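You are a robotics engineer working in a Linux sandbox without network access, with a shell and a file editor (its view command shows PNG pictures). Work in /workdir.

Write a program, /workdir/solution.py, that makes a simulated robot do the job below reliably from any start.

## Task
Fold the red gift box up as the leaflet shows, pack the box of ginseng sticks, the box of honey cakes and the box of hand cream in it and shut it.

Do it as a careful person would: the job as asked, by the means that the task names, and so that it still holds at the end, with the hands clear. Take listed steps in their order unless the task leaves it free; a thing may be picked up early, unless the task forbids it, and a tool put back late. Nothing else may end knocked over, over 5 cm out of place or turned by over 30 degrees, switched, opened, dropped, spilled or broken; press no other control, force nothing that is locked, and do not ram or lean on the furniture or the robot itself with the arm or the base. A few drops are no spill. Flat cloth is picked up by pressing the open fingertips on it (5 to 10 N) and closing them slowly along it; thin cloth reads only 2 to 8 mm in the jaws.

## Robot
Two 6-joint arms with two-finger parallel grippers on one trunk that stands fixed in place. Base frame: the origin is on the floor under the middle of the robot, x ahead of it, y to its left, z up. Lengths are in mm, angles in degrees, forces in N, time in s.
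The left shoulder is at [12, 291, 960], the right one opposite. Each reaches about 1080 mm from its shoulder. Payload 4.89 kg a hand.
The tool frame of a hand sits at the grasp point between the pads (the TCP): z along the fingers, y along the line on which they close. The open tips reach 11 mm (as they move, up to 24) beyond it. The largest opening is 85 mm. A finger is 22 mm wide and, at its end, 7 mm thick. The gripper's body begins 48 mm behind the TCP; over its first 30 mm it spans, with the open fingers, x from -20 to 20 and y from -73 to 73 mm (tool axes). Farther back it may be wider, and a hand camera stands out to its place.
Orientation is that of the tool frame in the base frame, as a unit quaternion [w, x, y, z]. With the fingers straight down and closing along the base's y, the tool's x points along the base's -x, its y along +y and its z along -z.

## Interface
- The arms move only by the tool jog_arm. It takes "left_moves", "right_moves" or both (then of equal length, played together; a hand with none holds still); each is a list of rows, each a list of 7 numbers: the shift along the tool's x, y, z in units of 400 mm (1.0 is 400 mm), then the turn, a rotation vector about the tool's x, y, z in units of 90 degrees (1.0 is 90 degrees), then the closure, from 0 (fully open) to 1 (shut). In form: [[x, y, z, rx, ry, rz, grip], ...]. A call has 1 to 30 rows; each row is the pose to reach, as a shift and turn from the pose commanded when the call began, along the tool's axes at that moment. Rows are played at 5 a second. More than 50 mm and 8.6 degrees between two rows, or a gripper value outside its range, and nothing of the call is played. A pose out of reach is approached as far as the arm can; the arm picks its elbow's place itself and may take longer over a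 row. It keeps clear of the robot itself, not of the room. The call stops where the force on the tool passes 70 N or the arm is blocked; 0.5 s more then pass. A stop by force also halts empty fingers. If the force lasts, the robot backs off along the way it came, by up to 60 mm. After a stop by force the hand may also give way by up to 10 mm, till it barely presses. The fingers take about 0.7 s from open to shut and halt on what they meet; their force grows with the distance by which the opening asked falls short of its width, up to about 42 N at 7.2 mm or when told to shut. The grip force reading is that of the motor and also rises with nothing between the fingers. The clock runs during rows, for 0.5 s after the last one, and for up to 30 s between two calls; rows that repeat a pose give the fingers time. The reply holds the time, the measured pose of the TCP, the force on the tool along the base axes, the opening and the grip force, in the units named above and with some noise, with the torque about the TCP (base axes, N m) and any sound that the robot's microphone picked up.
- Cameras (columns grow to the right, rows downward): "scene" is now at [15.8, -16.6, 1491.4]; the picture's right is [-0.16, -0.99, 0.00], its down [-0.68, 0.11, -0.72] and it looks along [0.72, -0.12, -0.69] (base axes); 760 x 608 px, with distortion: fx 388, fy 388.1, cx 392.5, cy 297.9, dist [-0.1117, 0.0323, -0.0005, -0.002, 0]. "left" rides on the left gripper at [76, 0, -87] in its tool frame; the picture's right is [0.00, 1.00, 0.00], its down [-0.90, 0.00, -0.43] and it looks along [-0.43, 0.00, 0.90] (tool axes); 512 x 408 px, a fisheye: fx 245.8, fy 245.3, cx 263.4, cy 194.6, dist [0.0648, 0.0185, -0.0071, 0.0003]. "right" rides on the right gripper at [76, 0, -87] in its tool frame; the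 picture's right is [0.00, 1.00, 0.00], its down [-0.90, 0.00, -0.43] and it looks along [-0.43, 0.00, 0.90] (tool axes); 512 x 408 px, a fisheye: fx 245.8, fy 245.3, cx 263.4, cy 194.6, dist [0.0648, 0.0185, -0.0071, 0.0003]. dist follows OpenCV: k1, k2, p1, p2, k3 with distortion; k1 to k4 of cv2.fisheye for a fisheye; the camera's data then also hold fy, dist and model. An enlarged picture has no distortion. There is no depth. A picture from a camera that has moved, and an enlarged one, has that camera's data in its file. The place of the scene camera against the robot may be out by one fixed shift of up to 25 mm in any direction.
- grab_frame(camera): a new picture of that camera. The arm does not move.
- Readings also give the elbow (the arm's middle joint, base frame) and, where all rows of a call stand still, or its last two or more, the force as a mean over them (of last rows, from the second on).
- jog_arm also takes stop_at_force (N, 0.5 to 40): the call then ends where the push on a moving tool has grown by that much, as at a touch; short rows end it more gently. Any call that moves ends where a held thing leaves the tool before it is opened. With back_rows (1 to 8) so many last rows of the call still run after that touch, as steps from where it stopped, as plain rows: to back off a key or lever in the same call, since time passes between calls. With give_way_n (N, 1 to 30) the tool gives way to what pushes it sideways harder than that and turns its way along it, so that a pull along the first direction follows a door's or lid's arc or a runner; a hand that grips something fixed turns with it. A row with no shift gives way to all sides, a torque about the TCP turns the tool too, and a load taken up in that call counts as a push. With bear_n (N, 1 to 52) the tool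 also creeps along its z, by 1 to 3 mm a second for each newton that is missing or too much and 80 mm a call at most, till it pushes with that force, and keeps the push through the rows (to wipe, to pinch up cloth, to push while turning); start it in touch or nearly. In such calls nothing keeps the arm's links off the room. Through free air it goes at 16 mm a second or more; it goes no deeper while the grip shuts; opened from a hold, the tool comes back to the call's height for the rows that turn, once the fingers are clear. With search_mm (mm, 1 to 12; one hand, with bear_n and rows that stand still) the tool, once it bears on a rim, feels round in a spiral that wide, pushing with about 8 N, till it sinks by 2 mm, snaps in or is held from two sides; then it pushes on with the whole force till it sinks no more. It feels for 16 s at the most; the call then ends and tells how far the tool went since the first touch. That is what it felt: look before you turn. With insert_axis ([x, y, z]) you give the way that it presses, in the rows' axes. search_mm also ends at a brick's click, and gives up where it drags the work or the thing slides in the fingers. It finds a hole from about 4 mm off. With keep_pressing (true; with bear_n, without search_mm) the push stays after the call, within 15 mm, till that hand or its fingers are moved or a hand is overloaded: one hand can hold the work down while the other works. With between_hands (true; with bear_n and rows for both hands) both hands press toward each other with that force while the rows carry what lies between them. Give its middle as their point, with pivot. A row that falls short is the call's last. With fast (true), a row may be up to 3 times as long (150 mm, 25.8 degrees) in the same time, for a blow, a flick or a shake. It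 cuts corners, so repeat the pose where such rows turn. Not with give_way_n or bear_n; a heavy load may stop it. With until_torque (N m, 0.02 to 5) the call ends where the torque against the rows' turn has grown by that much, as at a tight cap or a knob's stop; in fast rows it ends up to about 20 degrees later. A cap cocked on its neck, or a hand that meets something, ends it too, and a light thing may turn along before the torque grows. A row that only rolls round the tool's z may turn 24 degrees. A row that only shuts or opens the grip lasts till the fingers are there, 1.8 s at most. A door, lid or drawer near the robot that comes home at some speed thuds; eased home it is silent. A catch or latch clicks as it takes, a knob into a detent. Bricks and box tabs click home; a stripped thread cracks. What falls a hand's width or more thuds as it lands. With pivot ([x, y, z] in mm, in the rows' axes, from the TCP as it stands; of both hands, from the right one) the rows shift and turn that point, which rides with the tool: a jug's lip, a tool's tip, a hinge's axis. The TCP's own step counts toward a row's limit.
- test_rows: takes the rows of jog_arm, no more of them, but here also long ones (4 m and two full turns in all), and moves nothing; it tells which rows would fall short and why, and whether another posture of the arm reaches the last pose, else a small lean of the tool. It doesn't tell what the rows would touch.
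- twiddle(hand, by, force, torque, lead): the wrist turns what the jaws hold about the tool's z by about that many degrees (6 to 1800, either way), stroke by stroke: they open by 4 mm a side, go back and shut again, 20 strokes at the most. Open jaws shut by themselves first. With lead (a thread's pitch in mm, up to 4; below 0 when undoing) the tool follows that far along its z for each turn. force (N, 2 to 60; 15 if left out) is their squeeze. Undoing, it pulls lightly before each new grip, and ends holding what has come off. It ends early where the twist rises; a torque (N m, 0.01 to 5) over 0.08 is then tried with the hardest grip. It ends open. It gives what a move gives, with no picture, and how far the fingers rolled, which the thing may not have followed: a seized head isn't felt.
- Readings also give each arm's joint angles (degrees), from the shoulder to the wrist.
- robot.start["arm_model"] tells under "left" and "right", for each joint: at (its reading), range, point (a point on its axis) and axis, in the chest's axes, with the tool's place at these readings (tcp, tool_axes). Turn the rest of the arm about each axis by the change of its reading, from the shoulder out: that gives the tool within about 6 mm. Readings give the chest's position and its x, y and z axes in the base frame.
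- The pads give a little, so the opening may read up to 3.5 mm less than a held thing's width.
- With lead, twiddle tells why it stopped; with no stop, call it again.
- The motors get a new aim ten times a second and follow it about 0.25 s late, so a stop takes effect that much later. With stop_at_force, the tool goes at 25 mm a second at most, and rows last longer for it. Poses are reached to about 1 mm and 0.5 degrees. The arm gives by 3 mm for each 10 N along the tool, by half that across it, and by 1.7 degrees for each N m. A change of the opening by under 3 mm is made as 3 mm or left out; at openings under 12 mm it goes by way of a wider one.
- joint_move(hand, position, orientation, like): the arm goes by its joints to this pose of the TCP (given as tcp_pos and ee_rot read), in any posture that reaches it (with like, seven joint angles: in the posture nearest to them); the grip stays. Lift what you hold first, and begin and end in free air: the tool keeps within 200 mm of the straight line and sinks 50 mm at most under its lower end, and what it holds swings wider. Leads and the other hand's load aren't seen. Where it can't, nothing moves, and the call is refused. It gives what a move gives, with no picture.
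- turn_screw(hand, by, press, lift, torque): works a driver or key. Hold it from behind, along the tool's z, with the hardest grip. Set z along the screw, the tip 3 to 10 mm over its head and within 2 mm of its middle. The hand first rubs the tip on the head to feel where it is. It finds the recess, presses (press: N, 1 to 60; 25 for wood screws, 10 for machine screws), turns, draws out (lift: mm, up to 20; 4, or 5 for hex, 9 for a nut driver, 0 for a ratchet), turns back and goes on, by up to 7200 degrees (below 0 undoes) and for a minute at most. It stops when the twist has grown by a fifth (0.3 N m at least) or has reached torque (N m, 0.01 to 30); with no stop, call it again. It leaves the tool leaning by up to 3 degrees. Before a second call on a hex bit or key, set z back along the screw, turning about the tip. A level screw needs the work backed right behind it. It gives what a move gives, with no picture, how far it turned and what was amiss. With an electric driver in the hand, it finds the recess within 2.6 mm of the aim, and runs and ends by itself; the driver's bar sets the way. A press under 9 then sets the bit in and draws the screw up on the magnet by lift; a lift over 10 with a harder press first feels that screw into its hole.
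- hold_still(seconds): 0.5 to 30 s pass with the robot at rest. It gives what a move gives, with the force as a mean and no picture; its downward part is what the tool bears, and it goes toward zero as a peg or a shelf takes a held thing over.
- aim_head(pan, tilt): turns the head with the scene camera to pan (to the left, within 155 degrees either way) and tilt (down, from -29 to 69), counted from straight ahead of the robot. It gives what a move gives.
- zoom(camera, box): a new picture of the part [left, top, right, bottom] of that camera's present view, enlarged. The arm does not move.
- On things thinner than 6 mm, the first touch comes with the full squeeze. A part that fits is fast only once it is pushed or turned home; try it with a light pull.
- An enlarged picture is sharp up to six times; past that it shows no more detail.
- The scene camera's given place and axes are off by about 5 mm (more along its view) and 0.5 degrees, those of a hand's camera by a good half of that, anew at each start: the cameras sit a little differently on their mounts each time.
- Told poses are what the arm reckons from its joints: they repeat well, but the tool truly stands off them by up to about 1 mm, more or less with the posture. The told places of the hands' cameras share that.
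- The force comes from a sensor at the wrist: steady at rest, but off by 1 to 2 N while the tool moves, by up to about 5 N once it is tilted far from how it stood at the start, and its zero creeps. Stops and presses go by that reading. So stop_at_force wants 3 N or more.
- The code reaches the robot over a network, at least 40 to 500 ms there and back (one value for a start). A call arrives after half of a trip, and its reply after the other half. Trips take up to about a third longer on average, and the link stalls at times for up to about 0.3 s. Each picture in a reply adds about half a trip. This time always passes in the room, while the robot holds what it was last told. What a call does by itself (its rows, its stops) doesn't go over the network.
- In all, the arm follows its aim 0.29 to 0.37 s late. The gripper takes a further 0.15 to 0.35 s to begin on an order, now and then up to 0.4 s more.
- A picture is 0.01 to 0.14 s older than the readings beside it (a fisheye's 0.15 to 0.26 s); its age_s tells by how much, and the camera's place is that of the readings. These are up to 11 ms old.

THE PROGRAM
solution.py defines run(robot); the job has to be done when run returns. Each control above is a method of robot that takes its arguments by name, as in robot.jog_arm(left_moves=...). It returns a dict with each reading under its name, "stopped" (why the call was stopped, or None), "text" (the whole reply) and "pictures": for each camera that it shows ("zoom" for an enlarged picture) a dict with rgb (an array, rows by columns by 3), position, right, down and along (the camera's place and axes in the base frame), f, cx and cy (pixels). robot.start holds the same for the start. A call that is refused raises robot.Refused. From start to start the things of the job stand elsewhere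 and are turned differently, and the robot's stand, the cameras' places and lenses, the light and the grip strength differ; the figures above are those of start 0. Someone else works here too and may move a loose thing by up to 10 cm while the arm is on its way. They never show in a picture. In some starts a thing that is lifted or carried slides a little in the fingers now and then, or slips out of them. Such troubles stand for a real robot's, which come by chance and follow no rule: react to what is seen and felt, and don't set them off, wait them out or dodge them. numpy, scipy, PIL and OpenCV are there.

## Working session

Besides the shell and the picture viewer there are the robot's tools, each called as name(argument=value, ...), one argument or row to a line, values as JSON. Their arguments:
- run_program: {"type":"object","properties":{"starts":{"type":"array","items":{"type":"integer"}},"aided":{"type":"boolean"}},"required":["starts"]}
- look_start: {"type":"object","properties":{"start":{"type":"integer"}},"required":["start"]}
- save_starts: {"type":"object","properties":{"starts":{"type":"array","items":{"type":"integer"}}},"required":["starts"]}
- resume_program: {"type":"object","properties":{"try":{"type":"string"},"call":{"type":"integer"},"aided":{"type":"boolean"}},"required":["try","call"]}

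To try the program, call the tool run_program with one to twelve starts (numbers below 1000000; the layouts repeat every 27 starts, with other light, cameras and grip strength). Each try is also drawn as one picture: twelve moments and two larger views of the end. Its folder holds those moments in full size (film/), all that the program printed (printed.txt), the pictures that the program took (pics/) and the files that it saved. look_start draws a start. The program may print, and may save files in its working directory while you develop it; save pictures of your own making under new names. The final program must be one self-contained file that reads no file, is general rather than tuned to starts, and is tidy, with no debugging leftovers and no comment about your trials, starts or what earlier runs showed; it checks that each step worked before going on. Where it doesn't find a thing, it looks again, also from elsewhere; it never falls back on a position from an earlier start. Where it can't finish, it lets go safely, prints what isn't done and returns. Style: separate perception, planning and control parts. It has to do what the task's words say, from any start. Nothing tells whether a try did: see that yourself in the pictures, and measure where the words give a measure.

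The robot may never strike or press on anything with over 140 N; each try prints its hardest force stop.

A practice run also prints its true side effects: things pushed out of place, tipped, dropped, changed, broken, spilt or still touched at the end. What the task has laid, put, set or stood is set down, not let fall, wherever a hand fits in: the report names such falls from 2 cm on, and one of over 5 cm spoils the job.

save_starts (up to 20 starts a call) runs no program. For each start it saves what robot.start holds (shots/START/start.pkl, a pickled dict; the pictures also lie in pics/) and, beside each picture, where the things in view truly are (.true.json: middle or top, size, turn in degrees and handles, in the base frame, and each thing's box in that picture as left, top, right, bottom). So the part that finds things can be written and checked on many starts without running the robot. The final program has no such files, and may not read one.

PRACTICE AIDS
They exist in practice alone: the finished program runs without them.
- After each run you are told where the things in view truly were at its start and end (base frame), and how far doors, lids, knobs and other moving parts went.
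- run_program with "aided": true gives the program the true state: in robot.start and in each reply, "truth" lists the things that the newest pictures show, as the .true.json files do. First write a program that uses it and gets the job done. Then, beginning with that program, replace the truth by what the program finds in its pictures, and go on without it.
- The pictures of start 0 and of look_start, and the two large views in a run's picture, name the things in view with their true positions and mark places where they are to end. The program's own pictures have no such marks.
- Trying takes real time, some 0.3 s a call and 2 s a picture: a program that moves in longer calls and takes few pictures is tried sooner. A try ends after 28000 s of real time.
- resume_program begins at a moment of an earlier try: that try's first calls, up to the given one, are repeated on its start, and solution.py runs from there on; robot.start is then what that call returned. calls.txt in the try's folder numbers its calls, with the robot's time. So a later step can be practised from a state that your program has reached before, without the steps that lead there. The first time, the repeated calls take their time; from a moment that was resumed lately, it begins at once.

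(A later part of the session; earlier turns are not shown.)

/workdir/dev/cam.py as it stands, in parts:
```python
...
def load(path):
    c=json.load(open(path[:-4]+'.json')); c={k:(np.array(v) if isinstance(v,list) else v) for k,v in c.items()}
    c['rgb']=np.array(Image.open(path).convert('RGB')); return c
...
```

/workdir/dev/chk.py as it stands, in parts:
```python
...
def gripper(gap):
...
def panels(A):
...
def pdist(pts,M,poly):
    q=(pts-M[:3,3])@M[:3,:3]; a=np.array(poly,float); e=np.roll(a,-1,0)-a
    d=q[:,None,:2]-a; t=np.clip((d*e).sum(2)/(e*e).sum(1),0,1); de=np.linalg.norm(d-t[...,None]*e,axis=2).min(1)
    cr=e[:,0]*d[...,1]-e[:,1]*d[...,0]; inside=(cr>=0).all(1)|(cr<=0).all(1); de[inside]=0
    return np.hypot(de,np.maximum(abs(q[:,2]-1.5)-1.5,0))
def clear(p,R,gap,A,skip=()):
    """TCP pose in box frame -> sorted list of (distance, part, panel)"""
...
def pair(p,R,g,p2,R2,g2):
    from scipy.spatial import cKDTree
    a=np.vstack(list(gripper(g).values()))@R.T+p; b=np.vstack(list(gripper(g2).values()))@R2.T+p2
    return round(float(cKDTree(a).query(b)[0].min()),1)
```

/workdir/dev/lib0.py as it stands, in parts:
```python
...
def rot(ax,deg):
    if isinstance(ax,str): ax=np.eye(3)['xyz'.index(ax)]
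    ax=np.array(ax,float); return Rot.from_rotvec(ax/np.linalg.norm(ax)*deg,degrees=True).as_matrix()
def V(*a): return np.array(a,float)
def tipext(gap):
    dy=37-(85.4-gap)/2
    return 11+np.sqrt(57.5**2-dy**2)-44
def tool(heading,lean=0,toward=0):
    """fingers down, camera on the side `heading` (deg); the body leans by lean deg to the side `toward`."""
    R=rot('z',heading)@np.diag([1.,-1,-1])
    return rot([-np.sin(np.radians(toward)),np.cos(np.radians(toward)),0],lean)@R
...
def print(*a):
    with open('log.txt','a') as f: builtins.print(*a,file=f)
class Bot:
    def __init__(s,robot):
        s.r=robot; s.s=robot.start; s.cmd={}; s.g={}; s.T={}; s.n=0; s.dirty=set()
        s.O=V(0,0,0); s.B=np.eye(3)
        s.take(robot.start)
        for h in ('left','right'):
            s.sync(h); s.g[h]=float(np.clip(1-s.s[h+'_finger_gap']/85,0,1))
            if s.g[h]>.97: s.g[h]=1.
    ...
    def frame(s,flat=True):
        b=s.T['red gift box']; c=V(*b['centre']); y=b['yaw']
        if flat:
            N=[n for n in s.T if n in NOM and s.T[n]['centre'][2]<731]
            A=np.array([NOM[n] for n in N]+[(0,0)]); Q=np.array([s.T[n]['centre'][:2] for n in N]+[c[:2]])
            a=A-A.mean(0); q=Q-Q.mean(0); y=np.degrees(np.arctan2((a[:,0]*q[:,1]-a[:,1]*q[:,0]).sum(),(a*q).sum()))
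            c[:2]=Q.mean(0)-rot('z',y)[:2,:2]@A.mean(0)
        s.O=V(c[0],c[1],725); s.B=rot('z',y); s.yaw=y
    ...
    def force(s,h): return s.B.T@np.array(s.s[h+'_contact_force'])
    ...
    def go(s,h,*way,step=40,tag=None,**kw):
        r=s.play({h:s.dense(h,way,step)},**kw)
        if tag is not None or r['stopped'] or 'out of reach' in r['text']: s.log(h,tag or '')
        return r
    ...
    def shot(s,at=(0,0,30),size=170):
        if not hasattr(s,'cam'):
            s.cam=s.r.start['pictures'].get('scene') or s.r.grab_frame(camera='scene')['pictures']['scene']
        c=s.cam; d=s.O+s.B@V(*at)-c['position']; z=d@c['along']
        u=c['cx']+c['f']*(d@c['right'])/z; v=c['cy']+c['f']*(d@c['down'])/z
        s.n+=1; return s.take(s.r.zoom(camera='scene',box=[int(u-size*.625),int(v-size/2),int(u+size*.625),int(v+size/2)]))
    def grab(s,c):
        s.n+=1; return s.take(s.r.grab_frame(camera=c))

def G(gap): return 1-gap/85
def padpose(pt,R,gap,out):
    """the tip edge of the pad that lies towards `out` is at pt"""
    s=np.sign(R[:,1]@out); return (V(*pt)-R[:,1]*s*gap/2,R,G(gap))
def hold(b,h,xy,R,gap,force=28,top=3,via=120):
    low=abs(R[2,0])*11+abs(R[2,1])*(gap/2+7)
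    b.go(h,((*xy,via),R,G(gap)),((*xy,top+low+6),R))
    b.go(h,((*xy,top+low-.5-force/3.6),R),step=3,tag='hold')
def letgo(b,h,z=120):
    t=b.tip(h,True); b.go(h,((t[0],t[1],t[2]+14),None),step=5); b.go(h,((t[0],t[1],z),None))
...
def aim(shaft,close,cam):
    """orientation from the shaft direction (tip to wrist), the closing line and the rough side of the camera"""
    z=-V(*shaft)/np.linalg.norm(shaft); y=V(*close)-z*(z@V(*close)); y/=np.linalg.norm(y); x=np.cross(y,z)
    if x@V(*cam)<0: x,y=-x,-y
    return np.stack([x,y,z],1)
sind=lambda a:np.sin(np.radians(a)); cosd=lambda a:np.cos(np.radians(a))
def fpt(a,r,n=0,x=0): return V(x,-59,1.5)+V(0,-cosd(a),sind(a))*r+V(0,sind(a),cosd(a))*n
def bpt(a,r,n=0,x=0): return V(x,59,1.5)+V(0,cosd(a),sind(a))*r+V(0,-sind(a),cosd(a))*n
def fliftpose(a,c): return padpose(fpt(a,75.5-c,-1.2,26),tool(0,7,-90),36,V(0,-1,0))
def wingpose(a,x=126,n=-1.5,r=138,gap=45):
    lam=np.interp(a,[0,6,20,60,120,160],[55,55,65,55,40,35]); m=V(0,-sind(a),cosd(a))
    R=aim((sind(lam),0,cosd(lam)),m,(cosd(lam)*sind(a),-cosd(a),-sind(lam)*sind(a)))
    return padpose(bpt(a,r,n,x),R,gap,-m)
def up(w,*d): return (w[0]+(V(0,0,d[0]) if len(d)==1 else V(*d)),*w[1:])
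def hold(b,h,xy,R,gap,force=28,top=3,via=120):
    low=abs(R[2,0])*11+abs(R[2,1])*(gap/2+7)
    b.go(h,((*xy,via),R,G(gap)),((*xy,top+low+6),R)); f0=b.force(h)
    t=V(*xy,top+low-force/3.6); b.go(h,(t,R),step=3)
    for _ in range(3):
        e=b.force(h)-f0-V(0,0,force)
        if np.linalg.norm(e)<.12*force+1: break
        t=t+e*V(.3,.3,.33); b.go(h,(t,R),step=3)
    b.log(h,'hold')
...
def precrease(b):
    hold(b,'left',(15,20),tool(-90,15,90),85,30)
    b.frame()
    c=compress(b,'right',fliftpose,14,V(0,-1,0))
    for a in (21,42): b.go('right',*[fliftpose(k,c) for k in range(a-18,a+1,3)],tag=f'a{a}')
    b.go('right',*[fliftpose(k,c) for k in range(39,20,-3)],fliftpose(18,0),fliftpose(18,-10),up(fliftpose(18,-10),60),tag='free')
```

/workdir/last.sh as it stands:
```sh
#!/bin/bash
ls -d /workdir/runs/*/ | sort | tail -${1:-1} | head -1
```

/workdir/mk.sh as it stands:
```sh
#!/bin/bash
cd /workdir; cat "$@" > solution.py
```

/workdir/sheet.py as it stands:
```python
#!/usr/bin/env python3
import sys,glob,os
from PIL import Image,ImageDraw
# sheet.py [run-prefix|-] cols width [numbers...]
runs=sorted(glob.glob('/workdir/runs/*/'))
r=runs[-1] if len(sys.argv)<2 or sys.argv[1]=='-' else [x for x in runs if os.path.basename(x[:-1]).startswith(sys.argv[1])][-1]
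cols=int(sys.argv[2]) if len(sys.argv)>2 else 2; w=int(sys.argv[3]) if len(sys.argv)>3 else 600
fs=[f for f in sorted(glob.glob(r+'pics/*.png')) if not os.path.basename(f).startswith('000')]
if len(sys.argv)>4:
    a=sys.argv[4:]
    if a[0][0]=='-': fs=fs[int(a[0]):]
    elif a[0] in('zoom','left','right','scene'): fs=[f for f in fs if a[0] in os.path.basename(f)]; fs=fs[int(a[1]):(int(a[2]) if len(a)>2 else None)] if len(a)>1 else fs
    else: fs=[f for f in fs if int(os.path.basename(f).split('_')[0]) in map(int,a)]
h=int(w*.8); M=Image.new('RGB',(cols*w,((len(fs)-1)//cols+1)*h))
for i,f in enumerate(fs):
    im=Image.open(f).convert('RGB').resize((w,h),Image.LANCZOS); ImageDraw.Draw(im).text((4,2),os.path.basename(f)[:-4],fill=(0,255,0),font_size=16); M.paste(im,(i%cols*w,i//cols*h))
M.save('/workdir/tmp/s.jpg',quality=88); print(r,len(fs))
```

```bash
cd /workdir
sed -i "s/s.n=0; s.dirty=set()/s.n=0; s.dirty={'left','right'}/" dev/lib0.py; tail -12 runs/020_start0/calls.txt
cat >> dev/lib0.py <<'E'
def backwall(b,top=155):
    w=wingpose(2.5,185); b.go('right',((200,-60,150),None),up(w,100))
    letgo(b,'left',80); hold(b,'left',(-20,-112),tool(-90),60,12,via=80)
    b.go('right',w,wingpose(2.5,132),step=15,tag='under')
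    letgo(b,'left',60); hold(b,'left',(5,0),tool(-90,20,-135),85,25,via=60)
    for a0,a1 in((5,20),(24,44),(48,88)): b.go('right',*[wingpose(k) for k in range(a0,a1+1,3 if a0==5 else 4)],tag=f'a{a1}')
    b.shot((0,30,90),200)
    b.go('right',*[wingpose(k) for k in range(85,39,-5)],tag='a40')
    letgo(b,'left'); hold(b,'left',(-195,0),tool(180,15,180),85,25)
    for a0,a1 in((45,90),(95,120),(125,140),(145,top)): b.go('right',*[wingpose(k) for k in range(a0,a1+1,5)],tag=f'a{a1}')
    b.shot((0,30,90),200)
    for a0,a1 in((top-5,110),(105,90),(85,75)): b.go('right',*[wingpose(k) for k in range(a0,a1-1,-5)],tag=f'a{a1}')
    w=wingpose(75); b.go('right',up(w,50,0,30),up(w,130,0,60),tag='off')
    letgo(b,'left')
    b.shot((0,30,90),200)
E
cat > dev/e6.py <<'E'
def run(robot):
    b=Bot(robot); b.grab('scene'); b.frame(); backwall(b)
E
./mk.sh dev/lib0.py dev/e6.py
```

```text
23 51.2 s jog_arm
24 53.5 s jog_arm
25 56.6 s jog_arm
26 61.2 s jog_arm
27 62.7 s jog_arm
28 64.0 s jog_arm
29 66.2 s jog_arm
30 67.9 s jog_arm
31 69.0 s jog_arm
32 70.1 s jog_arm
33 70.4 s zoom
34 70.8 s grab_frame
```

resume_program(
  try="020_start0",
  call=25,
  aided=true,
)

```text
start 0: the program ran to its end; ended at 126 s after 39 calls; force stops 0; side effects: none; picture: runs/021_start0/film.png
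truly, at the start (base frame, mm): red gift box middle [716.0, -73.0, 726.0], turned -13.0 degrees; box of ginseng sticks middle [931.0, -406.0, 737.0], turned -40.0 degrees; red gift box inside top [717.0, -69.0, 728.0], turned -13.0 degrees; box of honey cakes middle [991.0, -335.0, 737.0], turned -40.0 degrees; box of hand cream middle [1050.0, -265.0, 737.0], turned -40.0 degrees; red gift box front wall middle [695.0, -167.0, 726.0], turned to 0.0 degrees (shut 90.0, open 0.0); red gift box left back ear middle [620.0, 47.0, 726.0], turned to 0.0 degrees (shut 90.0, open 0.0); red gift box left lid wing middle [647.0, 139.0, 726.0], turned to 0.0 degrees (shut 90.0, open 0.0); red gift box left front ear middle [577.0, -138.0, 726.0], turned to -0.0 degrees (shut 90.0, open 0.0); red gift box left wall top middle [544.0, -33.0, 726.0], turned to 0.0 degrees (shut 90.0, open 0.0); red gift box left inner wall middle [505.0, -24.0, 726.0], turned to 0.0 degrees (shut 90.0, open 0.0); red gift box left outer wall middle [584.0, -43.0, 726.0], turned to -0.0 degrees (shut 90.0, open 0.0); red gift box right front ear middle [813.0, -193.0, 726.0], turned to -0.0 degrees (shut 90.0, open 0.0); red gift box back wall middle [738.0, 21.0, 726.0], turned to -0.0 degrees (shut 90.0, open 0.0); red gift box lid middle [760.0, 113.0, 726.0], turned to -0.0 degrees (shut 90.0, open 0.0); red gift box tuck flap middle [780.0, 202.0, 726.0], turned to -0.0 degrees (shut 90.0, open 0.0)
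truly, at the end (base frame, mm): red gift box middle [578.0, 59.0, 726.0], turned -89.0 degrees; box of ginseng sticks middle [931.0, -406.0, 737.0], turned -40.0 degrees; red gift box inside top [582.0, 59.0, 728.0], turned -89.0 degrees; box of honey cakes middle [991.0, -335.0, 737.0], turned -40.0 degrees; box of hand cream middle [1050.0, -265.0, 737.0], turned -40.0 degrees; red gift box left inner wall middle [574.0, 276.0, 726.0], turned to 0.5 degrees (shut 90.0, open 0.0); red gift box left wall top middle [575.0, 236.0, 727.0], turned to -0.5 degrees (shut 90.0, open 0.0); red gift box left lid wing middle [684.0, 176.0, 849.0], turned to 0.0 degrees (shut 90.0, open 0.0); red gift box left back ear middle [649.0, 181.0, 760.0], turned to -1.2 degrees (shut 90.0, open 0.0); red gift box left outer wall middle [576.0, 195.0, 727.0], turned to 0.0 degrees (shut 90.0, open 0.0); red gift box left front ear middle [481.0, 179.0, 734.0], turned to 0.0 degrees (shut 90.0, open 0.0); red gift box right lid wing middle [679.0, -53.0, 853.0], turned to 20.6 degrees (shut 90.0, open 0.0); red gift box lid middle [686.0, 61.0, 849.0], turned to 1.1 degrees (shut 90.0, open 0.0); red gift box right back ear middle [653.0, -61.0, 760.0], turned to -1.2 degrees (shut 90.0, open 0.0); red gift box right inner wall middle [581.0, -158.0, 727.0], turned to -0.0 degrees (shut 90.0, open 0.0); red gift box back wall middle [651.0, 60.0, 761.0], turned to 67.5 degrees (shut 90.0, open 0.0)
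truly, parts that move: red gift box front wall turns from 90 (shut) to 0 (open) degrees: 0 at the start, 0 to 38.3 on the way, 11.4 at the end; red gift box left back ear turns from 90 (shut) to 0 (open) degrees: 0 at the start, -2.7 to 0.1 on the way, -1.2 at the end; red gift box left lid wing turns from 90 (shut) to 0 (open) degrees: 0 at the start, 0 to 0 on the way, 0 at the end; red gift box left front ear turns from 90 (shut) to 0 (open) degrees: -0 at the start, -0 to -0 on the way, 0 at the end; red gift box left wall top turns from 90 (shut) to 0 (open) degrees: 0 at the start, -0.7 to 0 on the way, -0.5 at the end; red gift box left inner wall turns from 90 (shut) to 0 (open) degrees: 0 at the start, 0 to 0.8 on the way, 0.5 at the end; red gift box left outer wall turns from 90 (shut) to 0 (open) degrees: -0 at the start, -0.1 to 0.2 on the way, 0 at the end; red gift box right front ear turns from 90 (shut) to 0 (open) degrees: -0 at the start, -0 to -0 on the way, -0 at the end
```

```bash
cd /workdir; cat $(./last.sh)log.txt; ./sheet.py - 3 500 -3
```

```text
#7 hold l tip[ -19.9 -112.     2.3] F[-1.1 -2.5 13.6] gap60.8 | B=-1 F=6 box[-0. -3.  8.] y0 t6 
#8 under r tip[118.9 197.   24.6] F[-1.3  0.   0.4] gap43.6 | B=-1 F=6 box[-0. -3.  8.] y0 t6 
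#15 hold l tip[-3.6  1.6  7.5] F[-8.2  0.4 19.6] gap84.8 | B=4 F=11 L=1 rw=9 box[-0. -3.  1.] y0 t0 
#16 a20 r tip[117.1 181.7  66.4] F[-1.8 -0.3 -1.9] gap43.6 | B=12 F=11 L=6 rw=21 box[ 3.  -3.1  1. ] y0 t0 
#17 a44 r tip[118.4 143.7 108.7] F[-0.1  2.1 -0.6] gap43.6 | B=31 F=11 L=9 rw=30 box[ 3.  -4.1  1. ] y0 t0 
#18 a88 r tip[125.3  44.1 139.2] F[-0.2  1.7  1.5] gap43.6 | B=73 F=11 L=9 rw=38 box[ 3.  -4.1  1. ] y0 t0 
#20 a40 r tip[117.  150.8 103.1] F[-1.6 -0.2  0.1] gap43.6 | B=36 F=11 L=1 rw=20 box[ 3.  -4.1  1. ] y0 t0 
#26 hold l tip[-194.3    0.3    4.6] F[-0.3  0.4 25.7] gap85.6 | B=35 L=1 rw=19 box[ 0.9 -5.   2. ] y0 t0 
#27 a90 r tip[125.4  39.4 138.8] F[0.  1.6 0.9] gap43.6 | li=1 L=6 rw=31 box[ 0.9 -5.   2. ] y0 t0 
#28 a120 r tip[131.4 -28.8 115.4] F[-0.8  1.1  1.5] gap43.6 | li=1 rw=32 box[ 0.9 -5.   2. ] y0 t0 
#29 a140 r tip[135.3 -63.   82.1] F[-0.7  0.8  0.8] gap43.6 | li=1 rw=30 box[ 0.9 -5.   2. ] y0 t0 
#30 a155 r tip[139.9 -78.2  49.7] F[-0.7  0.7  1.6] gap43.6 | lbe=-2 li=1 lt=-1 rbe=-2 rw=43 box[ 0.9 -5.   2. ] y0 t0 
#32 a110 r tip[129.   -7.6 126.6] F[-1.7 -0.2  0.3] gap43.6 | lbe=-1 li=1 lt=-1 L=3 rbe=-1 rw=24 box[ 0.9 -5.   2. ] y0 t0 
#33 a90 r tip[125.4  39.1 138.7] F[-1.9 -0.5  0.3] gap43.6 | lbe=-1 li=1 lt=-1 L=2 rbe=-1 rw=22 box[ 0.9 -5.   2. ] y0 t0 
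#34 a75 r tip[122.4  74.9 137.2] F[-1.5 -0.4  0.4] gap43.6 | lbe=-1 li=1 lt=-1 L=1 rbe=-1 rw=21 box[ 0.9 -5.   2. ] y0 t0 
#35 off r tip[252.2  73.3 197.2] F[-1.9  0.1  0.1] gap43.6 | B=68 F=11 lbe=-1 li=1 lt=-1 rbe=-1 rw=21 box[ 0.9 -5.   2. ] y0 t0 
/workdir/runs/021_start0/ 3
```

View /workdir/tmp/s.jpg

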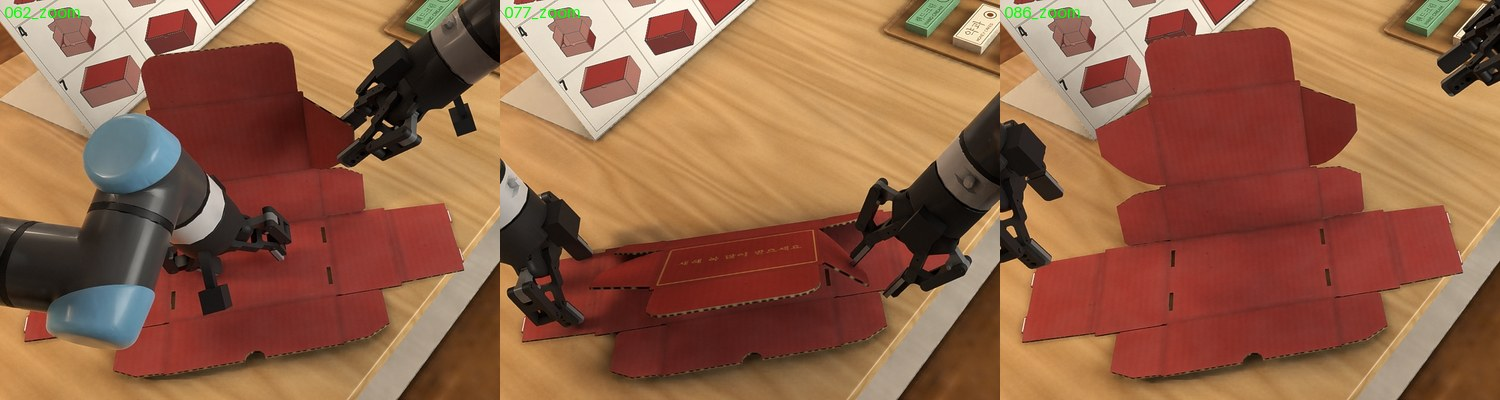

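```bash
cd /workdir; python3 - <<'E'
s=open('dev/lib0.py').read()
i=s.index('def wingpose'); j=s.index('def up(')
s=s[:i]+'''def wingpose(a,x=None,n=-1.5,r=138,gap=48):
    lam=np.interp(a,[2.5,6,10,15,80,110,160],[55,65,74,82,85,75,60]); m=V(0,-sind(a),cosd(a))
    if x is None: x=np.interp(a,[2.5,6,10,15],[128,122,110,97])
    R=aim((sind(lam),0,cosd(lam)),m,(cosd(lam)*sind(a),-cosd(a),-sind(lam)*sind(a)))
    return padpose(bpt(a,r,n,x),R,gap,-m)
'''+s[j:]
open('dev/lib0.py','w').write(s)
E
cat > tmp/c1.py <<'E'
import sys; sys.path.insert(0,'dev')
from lib0 import *
from builtins import print
from chk import *; from kin import *
from scipy.spatial import cKDTree
st=pickle.load(open('shots/0/start.pkl','rb')); K={h:Kin(st['arm_model'][h]) for h in('left','right')}
B=rot('z',-90); O=V(585,60,725); Q={h:K[h].at for h in K}
def tcp(w): g=85*(1-w[2]); return V(*w[0])-w[1][:,2]*tipext(g),w[1],g
def foot(p,a,q,b):
    t=np.linalg.lstsq(np.stack([a,-b],1),q-p,rcond=None)[0]; return p+a*t[0]
def arm(h,q):
    """spheres (x,y,z,r) in the box frame"""
    p,R,P,A=K[h].fk(q); W2=foot(P[4],A[4],P[5],A[5]); W1=foot(P[3],A[3],P[4],A[4]); S=foot(P[0],A[0],P[1],A[1])
    n=A[3]*np.sign(A[3]@(W1-S)); Fe=W1-n*127; E=P[2]+n*((Fe-P[2])@n); u=(W2-W1)/100
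    seg=[(p-R[:,2]*150,W2-R[:,2]*20,42),(W1-u*20,W2,42),(Fe-n*20,W1,42),(E,Fe,42),(E,E-n*0+n*130,60)]
    return np.array([(*(B.T@(a+(b-a)*t-O)),r) for a,b,r in seg for t in np.linspace(0,1,12)])
def show(h,w,A,skip=(),other=None,tag='',n=3):
    p,R,g=tcp(w); q,e=K[h].ik(O+B@p,B@R,Q[h],80); Q[h]=q; S=arm(h,q); o=''
    if other is not None:
        h2='left' if h=='right' else 'right'; p2,R2,g2=tcp(other); q2,e2=K[h2].ik(O+B@p2,B@R2,Q[h2],80); S2=arm(h2,q2)
        full=lambda S,p,R,g:np.vstack([S,np.c_[np.vstack(list(gripper(g).values()))[::2]@R.T+p,np.zeros(len(np.vstack(list(gripper(g).values()))[::2]))]])
        a=full(S,p,R,g); b=full(S2,p2,R2,g2); d=np.linalg.norm(a[:,None,:3]-b[:,:3],axis=2)-a[:,None,3]-b[:,3]
        o=f'pair {pair(p,R,g,p2,R2,g2):.0f} arms {d.min():.0f}'
    m=min((pdist(S[:,:3],M,poly)-S[:,3]).min() for M,poly in panels(A).values())
    print(tag,' '.join(f'{k}-{pn}:{d:.0f}' for d,k,pn in clear(p,R,g,A,skip)[:n]),q.round().astype(int),f'IKERR{e:.0f}' if e>1 else '',f'low{(S[:,2]-S[:,3]).min():.0f} armcard{m:.0f}',o)
E
cat > tmp/c3.py <<'E'
import sys; sys.path.insert(0,'tmp')
from c1 import *
H=((15,20,3),tool(-90,15,90),0); show('left',H,{},[('pad','base'),('pad','table')])
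for a in(0,41): show('right',fliftpose(a,8),{'F':a},[('pad','F')],H,f'F{a}')
H=((5,0,3),tool(-90,20,-135),0); show('left',H,{'B':90,'F':17},[('pad','base'),('pad','table')])
for a in(2.5,6,10,15,40,60,90): show('right',wingpose(a),{'B':a,'rw':8},[('pad','rw')],H,f'B{a}')
H=((-195,0,3),tool(180,15,180),0); show('left',H,{'B':155,'F':17},[('pad','li'),('pad','table')])
for a in(90,120,140,160,165): show('right',wingpose(a),{'B':a-4,'L':7,'rw':3,'F':11},[('pad','rw')],H,f'B{a}')
E
python3 tmp/c3.py
```

```text
 fol-base:5 fol-table:8 pad-B:27 [ 21  47  84 116  85  20]  low117 armcard114 
F0 pad-table:-1 fol-F:4 fol-table:6 [ 37  37 108 150  94 -53]  low132 armcard129 pair 10 arms 10
F41 fol-F:5 link-F:32 pad-table:44 [ 36  33 106 144  94 -54]  low177 armcard125 pair 3 arms 3
 fol-table:-5 fol-base:0 link-base:20 [ 19  40 114 172  81  21]  low112 armcard54 
B2.5 pad-table:-0 fol-table:1 link-table:9 [  1  58  80 139  35  -1]  low82 armcard106 pair 164 arms 171
B6 link-table:6 fol-table:7 pad-table:7 [  0  60  81 139  25  -8]  low67 armcard100 pair 171 arms 176
B10 link-rw:1 fol-rw:1 link-table:6 [ -1  62  81 139  16 -14]  low52 armcard89 pair 168 arms 174
B15 link-rw:1 link-table:4 fol-rw:4 [ -1  64  80 139   8 -20]  low41 armcard76 pair 161 arms 167
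B40 link-rw:3 fol-rw:6 pad-L:9 [ -1  56  90 138   7 -48]  low86 armcard75 pair 136 arms 138
B60 link-rw:5 fol-rw:8 pad-L:9 [ -1  50  98 138   6 -70]  low108 armcard75 pair 102 arms 104
B90 link-rw:8 pad-L:8 fol-rw:10 [ -1  43 111 146   8 -98]  low122 armcard74 pair 55 arms 58
 fol-li:5 pad-lt:5 fol-table:8 [ -4  33 119 150  75 -94]  low117 armcard102 
B90 link-rw:1 fol-rw:3 pad-L:8 [ -1  43 111 146   8 -98]  low122 armcard74 pair 283 arms 283
B120 pad-L:7 link-rw:9 fol-rw:10 [  -1   39  122  159   18 -121]  low122 armcard73 pair 278 arms 279
B140 pad-L:7 fol-rw:10 fol-L:15 [   0   40  127  167   24 -137]  low103 armcard75 pair 280 arms 283
B160 fol-rfe:0 pad-rfe:0 pad-table:2 [   1   43  128  173   30 -155]  low75 armcard75 pair 280 arms 284
B165 pad-table:-10 fol-table:-8 link-table:-5 [   1   45  128  175   30 -160]  low63 armcard63 pair 280 arms 285
```

```bash
cd /workdir; python3 - <<'E'
s=open('dev/lib0.py').read()
s=s.replace("def wingpose(a,x=None,n=-1.5,r=138,gap=48):","def wingpose(a,x=None,n=-1.5):\n    r=np.interp(a,[100,150],[138,162]); gap=np.interp(a,[110,150],[50,36])")
s=s.replace("[2.5,6,10,15,80,110,160],[55,65,74,82,85,75,60]","[2.5,6,10,15,40,90,160],[55,65,73,77,74,65,58]")
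s=s.replace("def backwall(b,top=155)","def backwall(b,top=160)")
s=s.replace("hold(b,'left',(5,0),tool(-90,20,-135),85,25,via=60)","hold(b,'left',(5,0),tool(-90,20,-135),85,25,via=60); b.grab('scene')")
s=s.replace("b.go(h,((*xy,via),R,G(gap)),((*xy,top+low+6),R)); f0=b.force(h)","b.go(h,((*xy,via),R,G(gap))); f0=b.force(h); b.go(h,((*xy,top+low+6),R))")
s=s.replace("hold(b,'left',(15,20),tool(-90,15,90),85,30)","hold(b,'left',(15,20),tool(-90,22,110),85,30)")
open('dev/lib0.py','w').write(s)
E
sed -i 's/tool(-90,15,90)/tool(-90,22,110)/' tmp/c3.py; python3 tmp/c3.py;  ./mk.sh dev/lib0.py dev/e6.py
```

```text
 fol-base:0 fol-table:0 link-base:23 [ 18  48  83 113  77  16]  low110 armcard107 
F0 pad-table:-1 fol-F:4 fol-table:6 [ 37  37 108 150  94 -53]  low132 armcard129 pair 23 arms 24
F41 fol-F:5 link-F:32 pad-table:44 [ 36  33 106 144  94 -54]  low177 armcard125 pair 9 arms 10
 fol-table:-5 fol-base:0 link-base:20 [ 19  40 114 172  81  21]  low112 armcard55 
B2.5 pad-table:-0 fol-table:1 link-table:9 [  1  58  80 139  35  -1]  low83 armcard106 pair 164 arms 170
B6 link-table:6 fol-table:7 pad-table:7 [  0  60  81 139  25  -7]  low67 armcard100 pair 170 arms 176
B10 link-rw:1 fol-rw:1 link-table:7 [ -1  62  81 140  17 -13]  low56 armcard89 pair 167 arms 172
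B15 fol-rw:0 link-rw:0 pad-L:9 [  0  62  81 143  13 -16]  low56 armcard76 pair 158 arms 164
B40 link-rw:0 fol-rw:0 pad-L:8 [  0  53  90 143  16 -41]  low112 armcard74 pair 134 arms 135
B60 link-rw:2 fol-rw:2 pad-L:7 [  0  45  99 145  20 -60]  low147 armcard72 pair 98 arms 101
B90 pad-L:5 link-rw:9 fol-rw:9 [  1  36 111 150  25 -87]  low170 armcard72 pair 58 arms 60
 fol-li:5 pad-lt:5 fol-table:8 [ -4  33 119 150  75 -94]  low117 armcard102 
B90 link-rw:2 fol-rw:4 pad-L:5 [  1  36 111 150  25 -87]  low170 armcard72 pair 280 arms 280
B120 pad-L:5 fol-rw:11 link-rw:14 [   1   32  122  157   28 -114]  low159 armcard78 pair 278 arms 279
B140 pad-L:6 fol-rw:12 fol-L:15 [   2   33  129  164   30 -133]  low136 armcard85 pair 281 arms 285
B160 fol-rw:7 pad-L:7 link-rw:8 [   2   39  132  174   32 -153]  low94 armcard87 pair 283 arms 287
B165 fol-rfe:0 pad-rfe:0 fol-rw:7 [   2   41  132  176   32 -159]  low80 armcard87 pair 284 arms 288
```

resume_program(
  try="020_start0",
  call=25,
  aided=true,
)

```text
start 0: the program ran to its end; ended at 132 s after 42 calls; force stops 0; side effects: none; picture: runs/022_start0/film.png
truly, at the start (base frame, mm): red gift box middle [716.0, -73.0, 726.0], turned -13.0 degrees; box of ginseng sticks middle [931.0, -406.0, 737.0], turned -40.0 degrees; red gift box inside top [717.0, -69.0, 728.0], turned -13.0 degrees; box of honey cakes middle [991.0, -335.0, 737.0], turned -40.0 degrees; box of hand cream middle [1050.0, -265.0, 737.0], turned -40.0 degrees; red gift box front wall middle [695.0, -167.0, 726.0], turned to 0.0 degrees (shut 90.0, open 0.0); red gift box left back ear middle [620.0, 47.0, 726.0], turned to 0.0 degrees (shut 90.0, open 0.0); red gift box left lid wing middle [647.0, 139.0, 726.0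], turned to 0.0 degrees (shut 90.0, open 0.0); red gift box left front ear middle [577.0, -138.0, 726.0], turned to -0.0 degrees (shut 90.0, open 0.0); red gift box left wall top middle [544.0, -33.0, 726.0], turned to 0.0 degrees (shut 90.0, open 0.0); red gift box left inner wall middle [505.0, -24.0, 726.0], turned to 0.0 degrees (shut 90.0, open 0.0); red gift box left outer wall middle [584.0, -43.0, 726.0], turned to -0.0 degrees (shut 90.0, open 0.0); red gift box right front ear middle [813.0, -193.0, 726.0], turned to -0.0 degrees (shut 90.0, open 0.0); red gift box back wall middle [738.0, 21.0, 726.0], turned to -0.0 degrees (shut 90.0, open 0.0); red gift box lid middle [760.0, 113.0, 726.0], turned to -0.0 degrees (shut 90.0, open 0.0); red gift box tuck flap middle [780.0, 202.0, 726.0], turned to -0.0 degrees (shut 90.0, open 0.0)
truly, at the end (base frame, mm): red gift box middle [577.0, 63.0, 726.0], turned -89.0 degrees; box of ginseng sticks middle [931.0, -406.0, 737.0], turned -40.0 degrees; red gift box inside top [581.0, 63.0, 728.0], turned -89.0 degrees; box of honey cakes middle [991.0, -335.0, 737.0], turned -40.0 degrees; box of hand cream middle [1050.0, -265.0, 737.0], turned -40.0 degrees; red gift box left lid wing middle [646.0, 179.0, 857.0], turned to 0.0 degrees (shut 90.0, open 0.0); red gift box left wall top middle [573.0, 239.0, 727.0], turned to -0.6 degrees (shut 90.0, open 0.0); red gift box left inner wall middle [572.0, 280.0, 727.0], turned to 0.5 degrees (shut 90.0, open 0.0); red gift box left back ear middle [642.0, 185.0, 762.0], turned to -1.3 degrees (shut 90.0, open 0.0); red gift box left outer wall middle [574.0, 198.0, 727.0], turned to 0.0 degrees (shut 90.0, open 0.0); red gift box right lid wing middle [649.0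, -51.0, 856.0], turned to 4.0 degrees (shut 90.0, open 0.0); red gift box left front ear middle [480.0, 182.0, 734.0], turned to 0.6 degrees (shut 90.0, open 0.0); red gift box lid middle [648.0, 64.0, 857.0], turned to 16.9 degrees (shut 90.0, open 0.0); red gift box right back ear middle [647.0, -57.0, 762.0], turned to -1.3 degrees (shut 90.0, open 0.0); red gift box right inner wall middle [582.0, -155.0, 727.0], turned to -0.0 degrees (shut 90.0, open 0.0); red gift box tuck flap middle [642.0, 64.0, 948.0], turned to 0.1 degrees (shut 90.0, open 0.0)
truly, parts that move: red gift box front wall turns from 90 (shut) to 0 (open) degrees: 0 at the start, 0 to 15.9 on the way, 11.5 at the end; red gift box left back ear turns from 90 (shut) to 0 (open) degrees: 0 at the start, -6.9 to 0.2 on the way, -1.3 at the end; red gift box left lid wing turns from 90 (shut) to 0 (open) degrees: 0 at the start, 0 to 0 on the way, 0 at the end; red gift box left front ear turns from 90 (shut) to 0 (open) degrees: -0 at the start, -0 to 0.7 on the way, 0.6 at the end; red gift box left wall top turns from 90 (shut) to 0 (open) degrees: 0 at the start, -0.7 to 0 on the way, -0.6 at the end; red gift box left inner wall turns from 90 (shut) to 0 (open) degrees: 0 at the start, 0 to 0.8 on the way, 0.5 at the end; red gift box left outer wall turns from 90 (shut) to 0 (open) degrees: -0 at the start, -0 to 1.4 on the way, 0 at the end; red gift box right front ear turns from 90 (shut) to 0 (open) degrees: -0 at the start, -0 to -0 on the way, -0 at the end
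```

```bash
cd /workdir; cat $(./last.sh)log.txt; ./sheet.py - 3 500 -3
```

```text
#8 hold l tip[ -20.  -112.6    2.5] F[-0.3  0.6 10.9] gap60.8 | B=-1 F=6 box[-0. -3.  8.] y0 t6 
#9 under r tip[117.  197.   26.2] F[-1.6 -0.1  0.1] gap48.4 | B=-1 F=6 box[-0. -3.  8.] y0 t6 
#17 hold l tip[-3.4  1.6  8.1] F[-6.8  0.7 18.4] gap85.2 | B=4 F=11 L=1 rw=8 box[-0. -3.  1.] y0 t0 
#19 a20 r tip[ 92.2 181.5  69. ] F[ 0.4  0.5 -2.2] gap48.8 | B=15 F=11 L=7 rw=15 box[-0. -3.  1.] y1 t0 
#20 a44 r tip[ 91.9 142.9 112. ] F[-0.7  0.8 -1.7] gap48.8 | B=38 F=11 L=8 rw=16 box[-0. -3.  1.] y1 t0 
#21 a88 r tip[ 96.8  41.7 139.1] F[-0.7  2.1  0.3] gap48.8 | B=83 F=11 L=7 rw=5 box[-0. -3.  1.] y1 t0 
#23 a40 r tip[ 90.9 149.8 107.3] F[-0.8  0.2  1.6] gap48.4 | B=42 F=11 L=2 rw=6 box[-0. -3.  1.] y1 t0 
#29 hold l tip[-195.3    0.1    4.7] F[-1.3 -2.5 23.4] gap85.6 | B=42 L=1 rw=5 box[-3.1 -5.   2. ] y0 t0 
#30 a90 r tip[ 96.   36.5 138.5] F[-0.9  1.6  0.2] gap48.4 | lfe=1 li=1 lo=1 lt=-1 L=4 rw=7 box[-3.1 -5.   4. ] y0 t1 
#31 a120 r tip[100.6 -33.6 119.3] F[-1.9  0.4  1.7] gap45.6 | lfe=1 li=1 lt=-1 L=5 rw=5 box[-3.1 -5.   2. ] y0 t0 
#32 a140 r tip[102.2 -73.2  89.5] F[-2.5  0.6  1.4] gap38.8 | lbe=-1 lfe=1 li=1 lt=-1 L=7 rbe=-1 rw=5 box[-3.1 -5.   2. ] y0 t0 
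#33 a160 r tip[104.5 -98.8  42.9] F[-1.5  0.8  2.3] gap36.4 | lbe=-7 lfe=1 li=1 lt=-1 L=37 rbe=-7 rw=9 box[-2.1 -6.   2. ] y0 t0 
#35 a110 r tip[ 99.5 -11.7 128. ] F[-2.3 -0.2  0.5] gap50.0 | lbe=-1 lfe=1 li=1 lt=-1 L=19 rbe=-1 rw=4 box[-2.1 -6.   2. ] y0 t0 
#36 a90 r tip[ 96.4  35.8 138.9] F[-2.9 -0.3  0.5] gap50.0 | B=79 lbe=-1 lfe=1 li=1 lt=-1 L=17 rbe=-1 rw=4 box[-2.1 -6.   1. ] y0 t0 
#37 a75 r tip[ 93.6  72.2 139.1] F[-2.1 -0.3  0.4] gap50.0 | B=77 lbe=-1 lfe=1 li=1 lt=-1 L=17 rbe=-1 rw=4 box[-2.1 -6.   2. ] y0 t0 
#38 off r tip[222.9  72.2 199.1] F[-2.3 -0.5 -0.1] gap50.0 | B=77 F=12 lbe=-1 lfe=1 li=1 lt=-1 rbe=-1 rw=4 box[-2.1 -6.   1. ] y0 t0 
/workdir/runs/022_start0/ 3
```

```bash
cd /workdir
sed -i 's/def backwall(b,top=160)/def backwall(b,top=141)/; s/((45,90),(95,120),(125,140),(145,top))/((45,90),(95,120),(top-15,top))/' dev/lib0.py
cat >> dev/lib0.py <<'E'
SIDE={1:'right',-1:'left'}
def touch(pt,n,R):
    """shut fingers, their end touching the plane through pt from the side n"""
    return (V(*pt)+n*(7*abs(n@R[:,1])+11*abs(n@R[:,0])),R,1)
def fpushpose(a,r=62):
    e=np.interp(a,[5,35,90,138],[36,36,55,78]); g=np.interp(a,[5,40,90],[8,15,25]); m=V(0,sind(a),cosd(a))
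    R=aim((sind(g),-cosd(g)*cosd(e),cosd(g)*sind(e)),(0,sind(e),cosd(e)),(1,0,0))
    return padpose(fpt(a,r,-1.5,62),R,36,-m)
FHOLD=((-50,17),tool(-90,10,90),70)
def frontwall(b,top=138):
    hold(b,'left',*FHOLD,28,via=140); b.grab('scene'); b.frame(False)
    w=fpushpose(8); w0=up(w,0,-30,0); b.go('right',up(w0,60,0,120),up(w0,20),w0,w,step=30,tag='under')
    for a0,a1 in((12,52),(56,96),(top-36,top)): b.go('right',*[fpushpose(k) for k in range(a0,a1+1,4)],tag=f'f{a1}')
    b.shot((0,0,50),200)
    b.go('right',*[fpushpose(k) for k in range(top-5,64,-5)]); w=fpushpose(65)
    b.go('right',up(w,10,-25,60),up(w,150,0,90),tag='off')
def earpose(s,t,e,A=80,rho=42,r=20):
    wp=bpt if t>0 else fpt; P=lambda rho,n:wp(A,r,rho*sind(e)+n*cosd(e),s*(95+rho*cosd(e)-n*sind(e)))
    az=np.interp(e,[0,90],[15,0]); R=aim((s*sind(50)*cosd(az),t*sind(50)*sind(az),cosd(50)),(0,0,1),(0,-1,0))
    return touch(P(rho,-1.5),P(rho,-2.5)-P(rho,-1.5),R)
def sidehold(s): return ((-45*s,0),tool(180 if s>0 else 0,15,180 if s>0 else 0),60)
def ears(b,s,top=130):
    h=SIDE[s]
    for t in (-1,1):
        w=earpose(s,t,-15); b.go(h,up(w,s*70,0,70),up(w,s*30,0,20),w)
        for e0,e1 in((-10,60),(66,top)): b.go(h,*[earpose(s,t,e) for e in np.linspace(e0,e1,12)],tag=f'ear{e1}')
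        b.go(h,*[earpose(s,t,e) for e in np.linspace(top-8,62,9)]); w=earpose(s,t,62); b.go(h,up(w,s*40,0,20),up(w,s*90,0,70),tag='off')
E
cat > tmp/c3.py <<'E'
import sys; sys.path.insert(0,'tmp')
from c1 import *
def HP(xy,R,gap): return ((*xy,3+abs(R[2,0])*11+abs(R[2,1])*(gap/2+7)),R,G(gap))
H=HP(*FHOLD); show('left',H,{'B':77,'F':138},[('pad','base'),('pad','table')],n=5)
for a in(8,20,40,60,90,120,138): show('right',fpushpose(a),{'B':77,'F':max(a+4,12) if a<30 else a},[('pad','F')],H,f'F{a}')
for s in(1,-1):
  H=HP(*sidehold(s)); show(SIDE[-s],H,{'B':77,'F':77},[('pad','base'),('pad','table')],n=5)
  for t in(-1,1):
    k=SIDE[s][0]+('be' if t>0 else 'fe')
    for e in(-15,0,45,90,130): show(SIDE[s],earpose(s,t,e),{'B':80,'F':80,SIDE[s][0]+'fe':74,k:max(e,0)},[('pad',k)],H,f'{k}{e}')
E
python3 tmp/c3.py
```

```text
 pad-lo:6 link-F:8 fol-base:8 body-T:8 body-L:8 [ 16  41  95 126  87  16]  low127 armcard7 
F8 pad-table:2 fol-table:4 fol-F:10 [ 44  53 127 229 116 -63]  low44 armcard115 pair 113 arms 119
F20 fol-F:12 pad-table:14 fol-table:16 [ 42  51 128 230 113 -65]  low53 armcard114 pair 110 arms 116
F40 fol-F:10 pad-rfe:18 link-F:21 [ 38  47 130 229 106 -67]  low75 armcard113 pair 98 arms 105
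F60 fol-F:11 pad-rfe:17 link-F:21 [ 33  41 130 219  95 -68]  low112 armcard111 pair 87 arms 91
F90 fol-F:10 pad-rfe:16 link-F:22 [ 25  36 127 204  81 -70]  low150 armcard108 pair 57 arms 61
F120 fol-F:9 pad-rfe:18 fol-rfe:25 [ 21  34 118 180  74 -70]  low167 armcard110 pair 35 arms 37
F138 fol-F:8 pad-rfe:18 fol-rfe:25 [ 19  36 112 167  70 -70]  low159 armcard87 pair 36 arms 36
 link-B:7 link-F:7 fol-base:8 fol-B:8 fol-F:8 [ 12  36 111 150  75 -78]  low127 armcard52 
rfe-15 link-rfe:11 fol-rfe:11 pad-table:12 [  2  43 136 198  43  26]  low87 armcard100 pair 170 arms 174
rfe0 fol-rfe:3 link-rfe:12 pad-ro:12 [  2  42 135 196  43  25]  low89 armcard99 pair 172 arms 177
rfe45 fol-rfe:4 pad-ro:16 fol-ro:19 [  1  40 127 177  41  14]  low95 armcard92 pair 164 arms 169
rfe90 fol-rfe:3 pad-ro:20 pad-base:22 [  5  41 118 165  40   7]  low98 armcard89 pair 133 arms 137
rfe130 fol-rfe:6 pad-base:20 link-rfe:20 [  7  42 117 168  41  11]  low98 armcard77 pair 109 arms 113
rbe-15 link-rbe:11 fol-rbe:11 link-rw:12 [  1  49  91 124  42 -21]  low87 armcard73 pair 170 arms 174
rbe0 fol-rbe:3 link-rbe:12 pad-ro:12 [  1  48  93 125  42 -21]  low89 armcard75 pair 172 arms 177
rbe45 fol-rbe:4 pad-ro:16 fol-ro:19 [  1  43 105 141  40 -10]  low95 armcard74 pair 164 arms 169
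rbe90 fol-rbe:3 pad-rfe:20 pad-ro:20 [  4  43 112 160  40   7]  low98 armcard60 pair 133 arms 137
rbe130 fol-rbe:6 link-rfe:18 pad-base:20 [  7  45 110 162  40  10]  low98 armcard40 pair 109 arms 113
 link-B:7 link-F:7 fol-base:8 fol-B:8 fol-F:8 [ 23  41 100 147  76 -66]  low127 armcard52 
lfe-15 link-lfe:11 fol-lfe:11 pad-table:12 [-16  35 142 177  40  -1]  low87 armcard100 pair 170 arms 174
lfe0 fol-lfe:3 link-lfe:12 pad-lo:12 [-16  35 141 174  40  -2]  low89 armcard99 pair 172 arms 177
lfe45 fol-lfe:4 pad-lo:16 fol-lo:19 [-14  34 131 157  40 -10]  low95 armcard92 pair 164 arms 169
lfe90 fol-lfe:3 pad-lo:20 pad-base:22 [ -9  35 123 148  41 -14]  low98 armcard89 pair 133 arms 137
lfe130 fol-lfe:6 pad-base:20 link-lfe:20 [ -6  36 123 152  40 -10]  low98 armcard77 pair 109 arms 113
lbe-15 link-lbe:11 fol-lbe:11 link-lw:12 [ -9  46  93 114  46 -35]  low87 armcard73 pair 170 arms 174
lbe0 fol-lbe:3 link-lbe:12 pad-lo:12 [-10  45  95 114  46 -35]  low89 armcard75 pair 172 arms 177
lbe45 fol-lbe:4 pad-lo:16 fol-lo:19 [-11  40 107 127  43 -27]  low95 armcard74 pair 164 arms 169
lbe90 fol-lbe:3 pad-lfe:20 pad-lo:20 [ -8  38 116 144  41 -13]  low99 armcard60 pair 133 arms 137
lbe130 fol-lbe:6 link-lfe:18 pad-base:20 [ -6  39 115 147  40  -9]  low98 armcard40 pair 109 arms 113
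```

```bash
cd /workdir; sed -i 's/FHOLD=((-50,17),tool(-90,10,90),70)/FHOLD=((-50,18),tool(-90,7,90),70)/' dev/lib0.py; cat > dev/e6.py <<'E'
def run(robot):
    b=Bot(robot); b.grab('scene'); b.frame(); backwall(b); frontwall(b)
    letgo(b,'left',130); hold(b,'left',*sidehold(1),25,via=130); b.grab('scene'); b.frame(False); ears(b,1)
    letgo(b,'left',130); b.go('left',((-200,-30,150),None)); hold(b,'right',*sidehold(-1),25,via=130); b.grab('scene'); b.frame(False); ears(b,-1)
    b.shot((0,0,50),200); print(b.n)
E
./mk.sh dev/lib0.py dev/e6.py
```

```text
(no output)
```

resume_program(
  try="020_start0",
  call=25,
  aided=true,
)

```text
start 0: the program crashed; ended at 146 s after 49 calls; force stops 0; side effects: gift box is still touched; picture: runs/023_start0/film.png
truly, at the start (base frame, mm): red gift box middle [716.0, -73.0, 726.0], turned -13.0 degrees; box of ginseng sticks middle [931.0, -406.0, 737.0], turned -40.0 degrees; red gift box inside top [717.0, -69.0, 728.0], turned -13.0 degrees; box of honey cakes middle [991.0, -335.0, 737.0], turned -40.0 degrees; box of hand cream middle [1050.0, -265.0, 737.0], turned -40.0 degrees; red gift box front wall middle [695.0, -167.0, 726.0], turned to 0.0 degrees (shut 90.0, open 0.0); red gift box left back ear middle [620.0, 47.0, 726.0], turned to 0.0 degrees (shut 90.0, open 0.0); red gift box left lid wing middle [647.0, 139.0, 726.0], turned to 0.0 degrees (shut 90.0, open 0.0); red gift box left front ear middle [577.0, -138.0, 726.0], turned to -0.0 degrees (shut 90.0, open 0.0); red gift box left wall top middle [544.0, -33.0, 726.0], turned to 0.0 degrees (shut 90.0, open 0.0); red gift box left inner wall middle [505.0, -24.0, 726.0], turned to 0.0 degrees (shut 90.0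, open 0.0); red gift box left outer wall middle [584.0, -43.0, 726.0], turned to -0.0 degrees (shut 90.0, open 0.0); red gift box right front ear middle [813.0, -193.0, 726.0], turned to -0.0 degrees (shut 90.0, open 0.0); red gift box back wall middle [738.0, 21.0, 726.0], turned to -0.0 degrees (shut 90.0, open 0.0); red gift box lid middle [760.0, 113.0, 726.0], turned to -0.0 degrees (shut 90.0, open 0.0); red gift box tuck flap middle [780.0, 202.0, 726.0], turned to -0.0 degrees (shut 90.0, open 0.0)
truly, at the end (base frame, mm): red gift box middle [578.0, 61.0, 726.0], turned -88.0 degrees; box of ginseng sticks middle [931.0, -406.0, 737.0], turned -40.0 degrees; red gift box inside top [582.0, 61.0, 728.0], turned -88.0 degrees; box of honey cakes middle [991.0, -335.0, 737.0], turned -40.0 degrees; box of hand cream middle [1050.0, -265.0, 737.0], turned -40.0 degrees; red gift box back wall middle [654.0, 64.0, 760.0], turned to 63.4 degrees (shut 90.0, open 0.0); red gift box left back ear middle [649.0, 185.0, 759.0], turned to -1.3 degrees (shut 90.0, open 0.0); red gift box left outer wall middle [573.0, 197.0, 727.0], turned to 0.1 degrees (shut 90.0, open 0.0); red gift box right front ear middle [488.0, -63.0, 734.0], turned to -0.0 degrees (shut 90.0, open 0.0); red gift box front wall middle [482.0, 58.0, 734.0], turned to 11.4 degrees (shut 90.0, open 0.0); red gift box left wall top middle [572.0, 238.0, 727.0], turned to -0.4 degrees (shut 90.0, open 0.0); red gift box left front ear middle [479.0, 179.0, 734.0], turned to 1.0 degrees (shut 90.0, open 0.0); red gift box lid middle [695.0, 65.0, 845.0], turned to 1.0 degrees (shut 90.0, open 0.0); red gift box left lid wing middle [691.0, 180.0, 845.0], turned to 0.0 degrees (shut 90.0, open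 0.0); red gift box left inner wall middle [570.0, 278.0, 727.0], turned to 0.4 degrees (shut 90.0, open 0.0); red gift box right back ear middle [658.0, -58.0, 759.0], turned to -1.3 degrees (shut 90.0, open 0.0)
truly, parts that move: red gift box front wall turns from 90 (shut) to 0 (open) degrees: 0 at the start, 0 to 15.9 on the way, 11.4 at the end; red gift box left back ear turns from 90 (shut) to 0 (open) degrees: 0 at the start, -1.3 to 0.1 on the way, -1.3 at the end; red gift box left lid wing turns from 90 (shut) to 0 (open) degrees: 0 at the start, 0 to 0 on the way, 0 at the end; red gift box left front ear turns from 90 (shut) to 0 (open) degrees: -0 at the start, -0 to 1.1 on the way, 1 at the end; red gift box left wall top turns from 90 (shut) to 0 (open) degrees: 0 at the start, -0.7 to 0 on the way, -0.4 at the end; red gift box left inner wall turns from 90 (shut) to 0 (open) degrees: 0 at the start, 0 to 0.8 on the way, 0.4 at the end; red gift box left outer wall turns from 90 (shut) to 0 (open) degrees: -0 at the start, -0.3 to 1.8 on the way, 0.1 at the end; red gift box right front ear turns from 90 (shut) to 0 (open) degrees: -0 at the start, -0 to -0 on the way, -0 at the end
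Traceback (most recent call last):
  File "solution.py", line 212, in run
    b=Bot(robot); b.grab('scene'); b.frame(); backwall(b); frontwall(b)
                                                           ~~~~~~~~~^^^
  File "solution.py", line 195, in frontwall
    w=fpushpose(8); w0=up(w,0,-30,0); b.go('right',up(w0,60,0,120),up(w0,20),w0,w,step=30,tag='under')
                                      ~~~~^^^^^^^^^^^^^^^^^^^^^^^^^^^^^^^^^^^^^^^^^^^^^^^^^^^^^^^^^^^^
  File "solution.py", line 87, in go
    r=s.play({h:s.dense(h,way,step)},**kw)
  File "solution.py", line 84, in play
    raise RuntimeError('short')
RuntimeError: short
```

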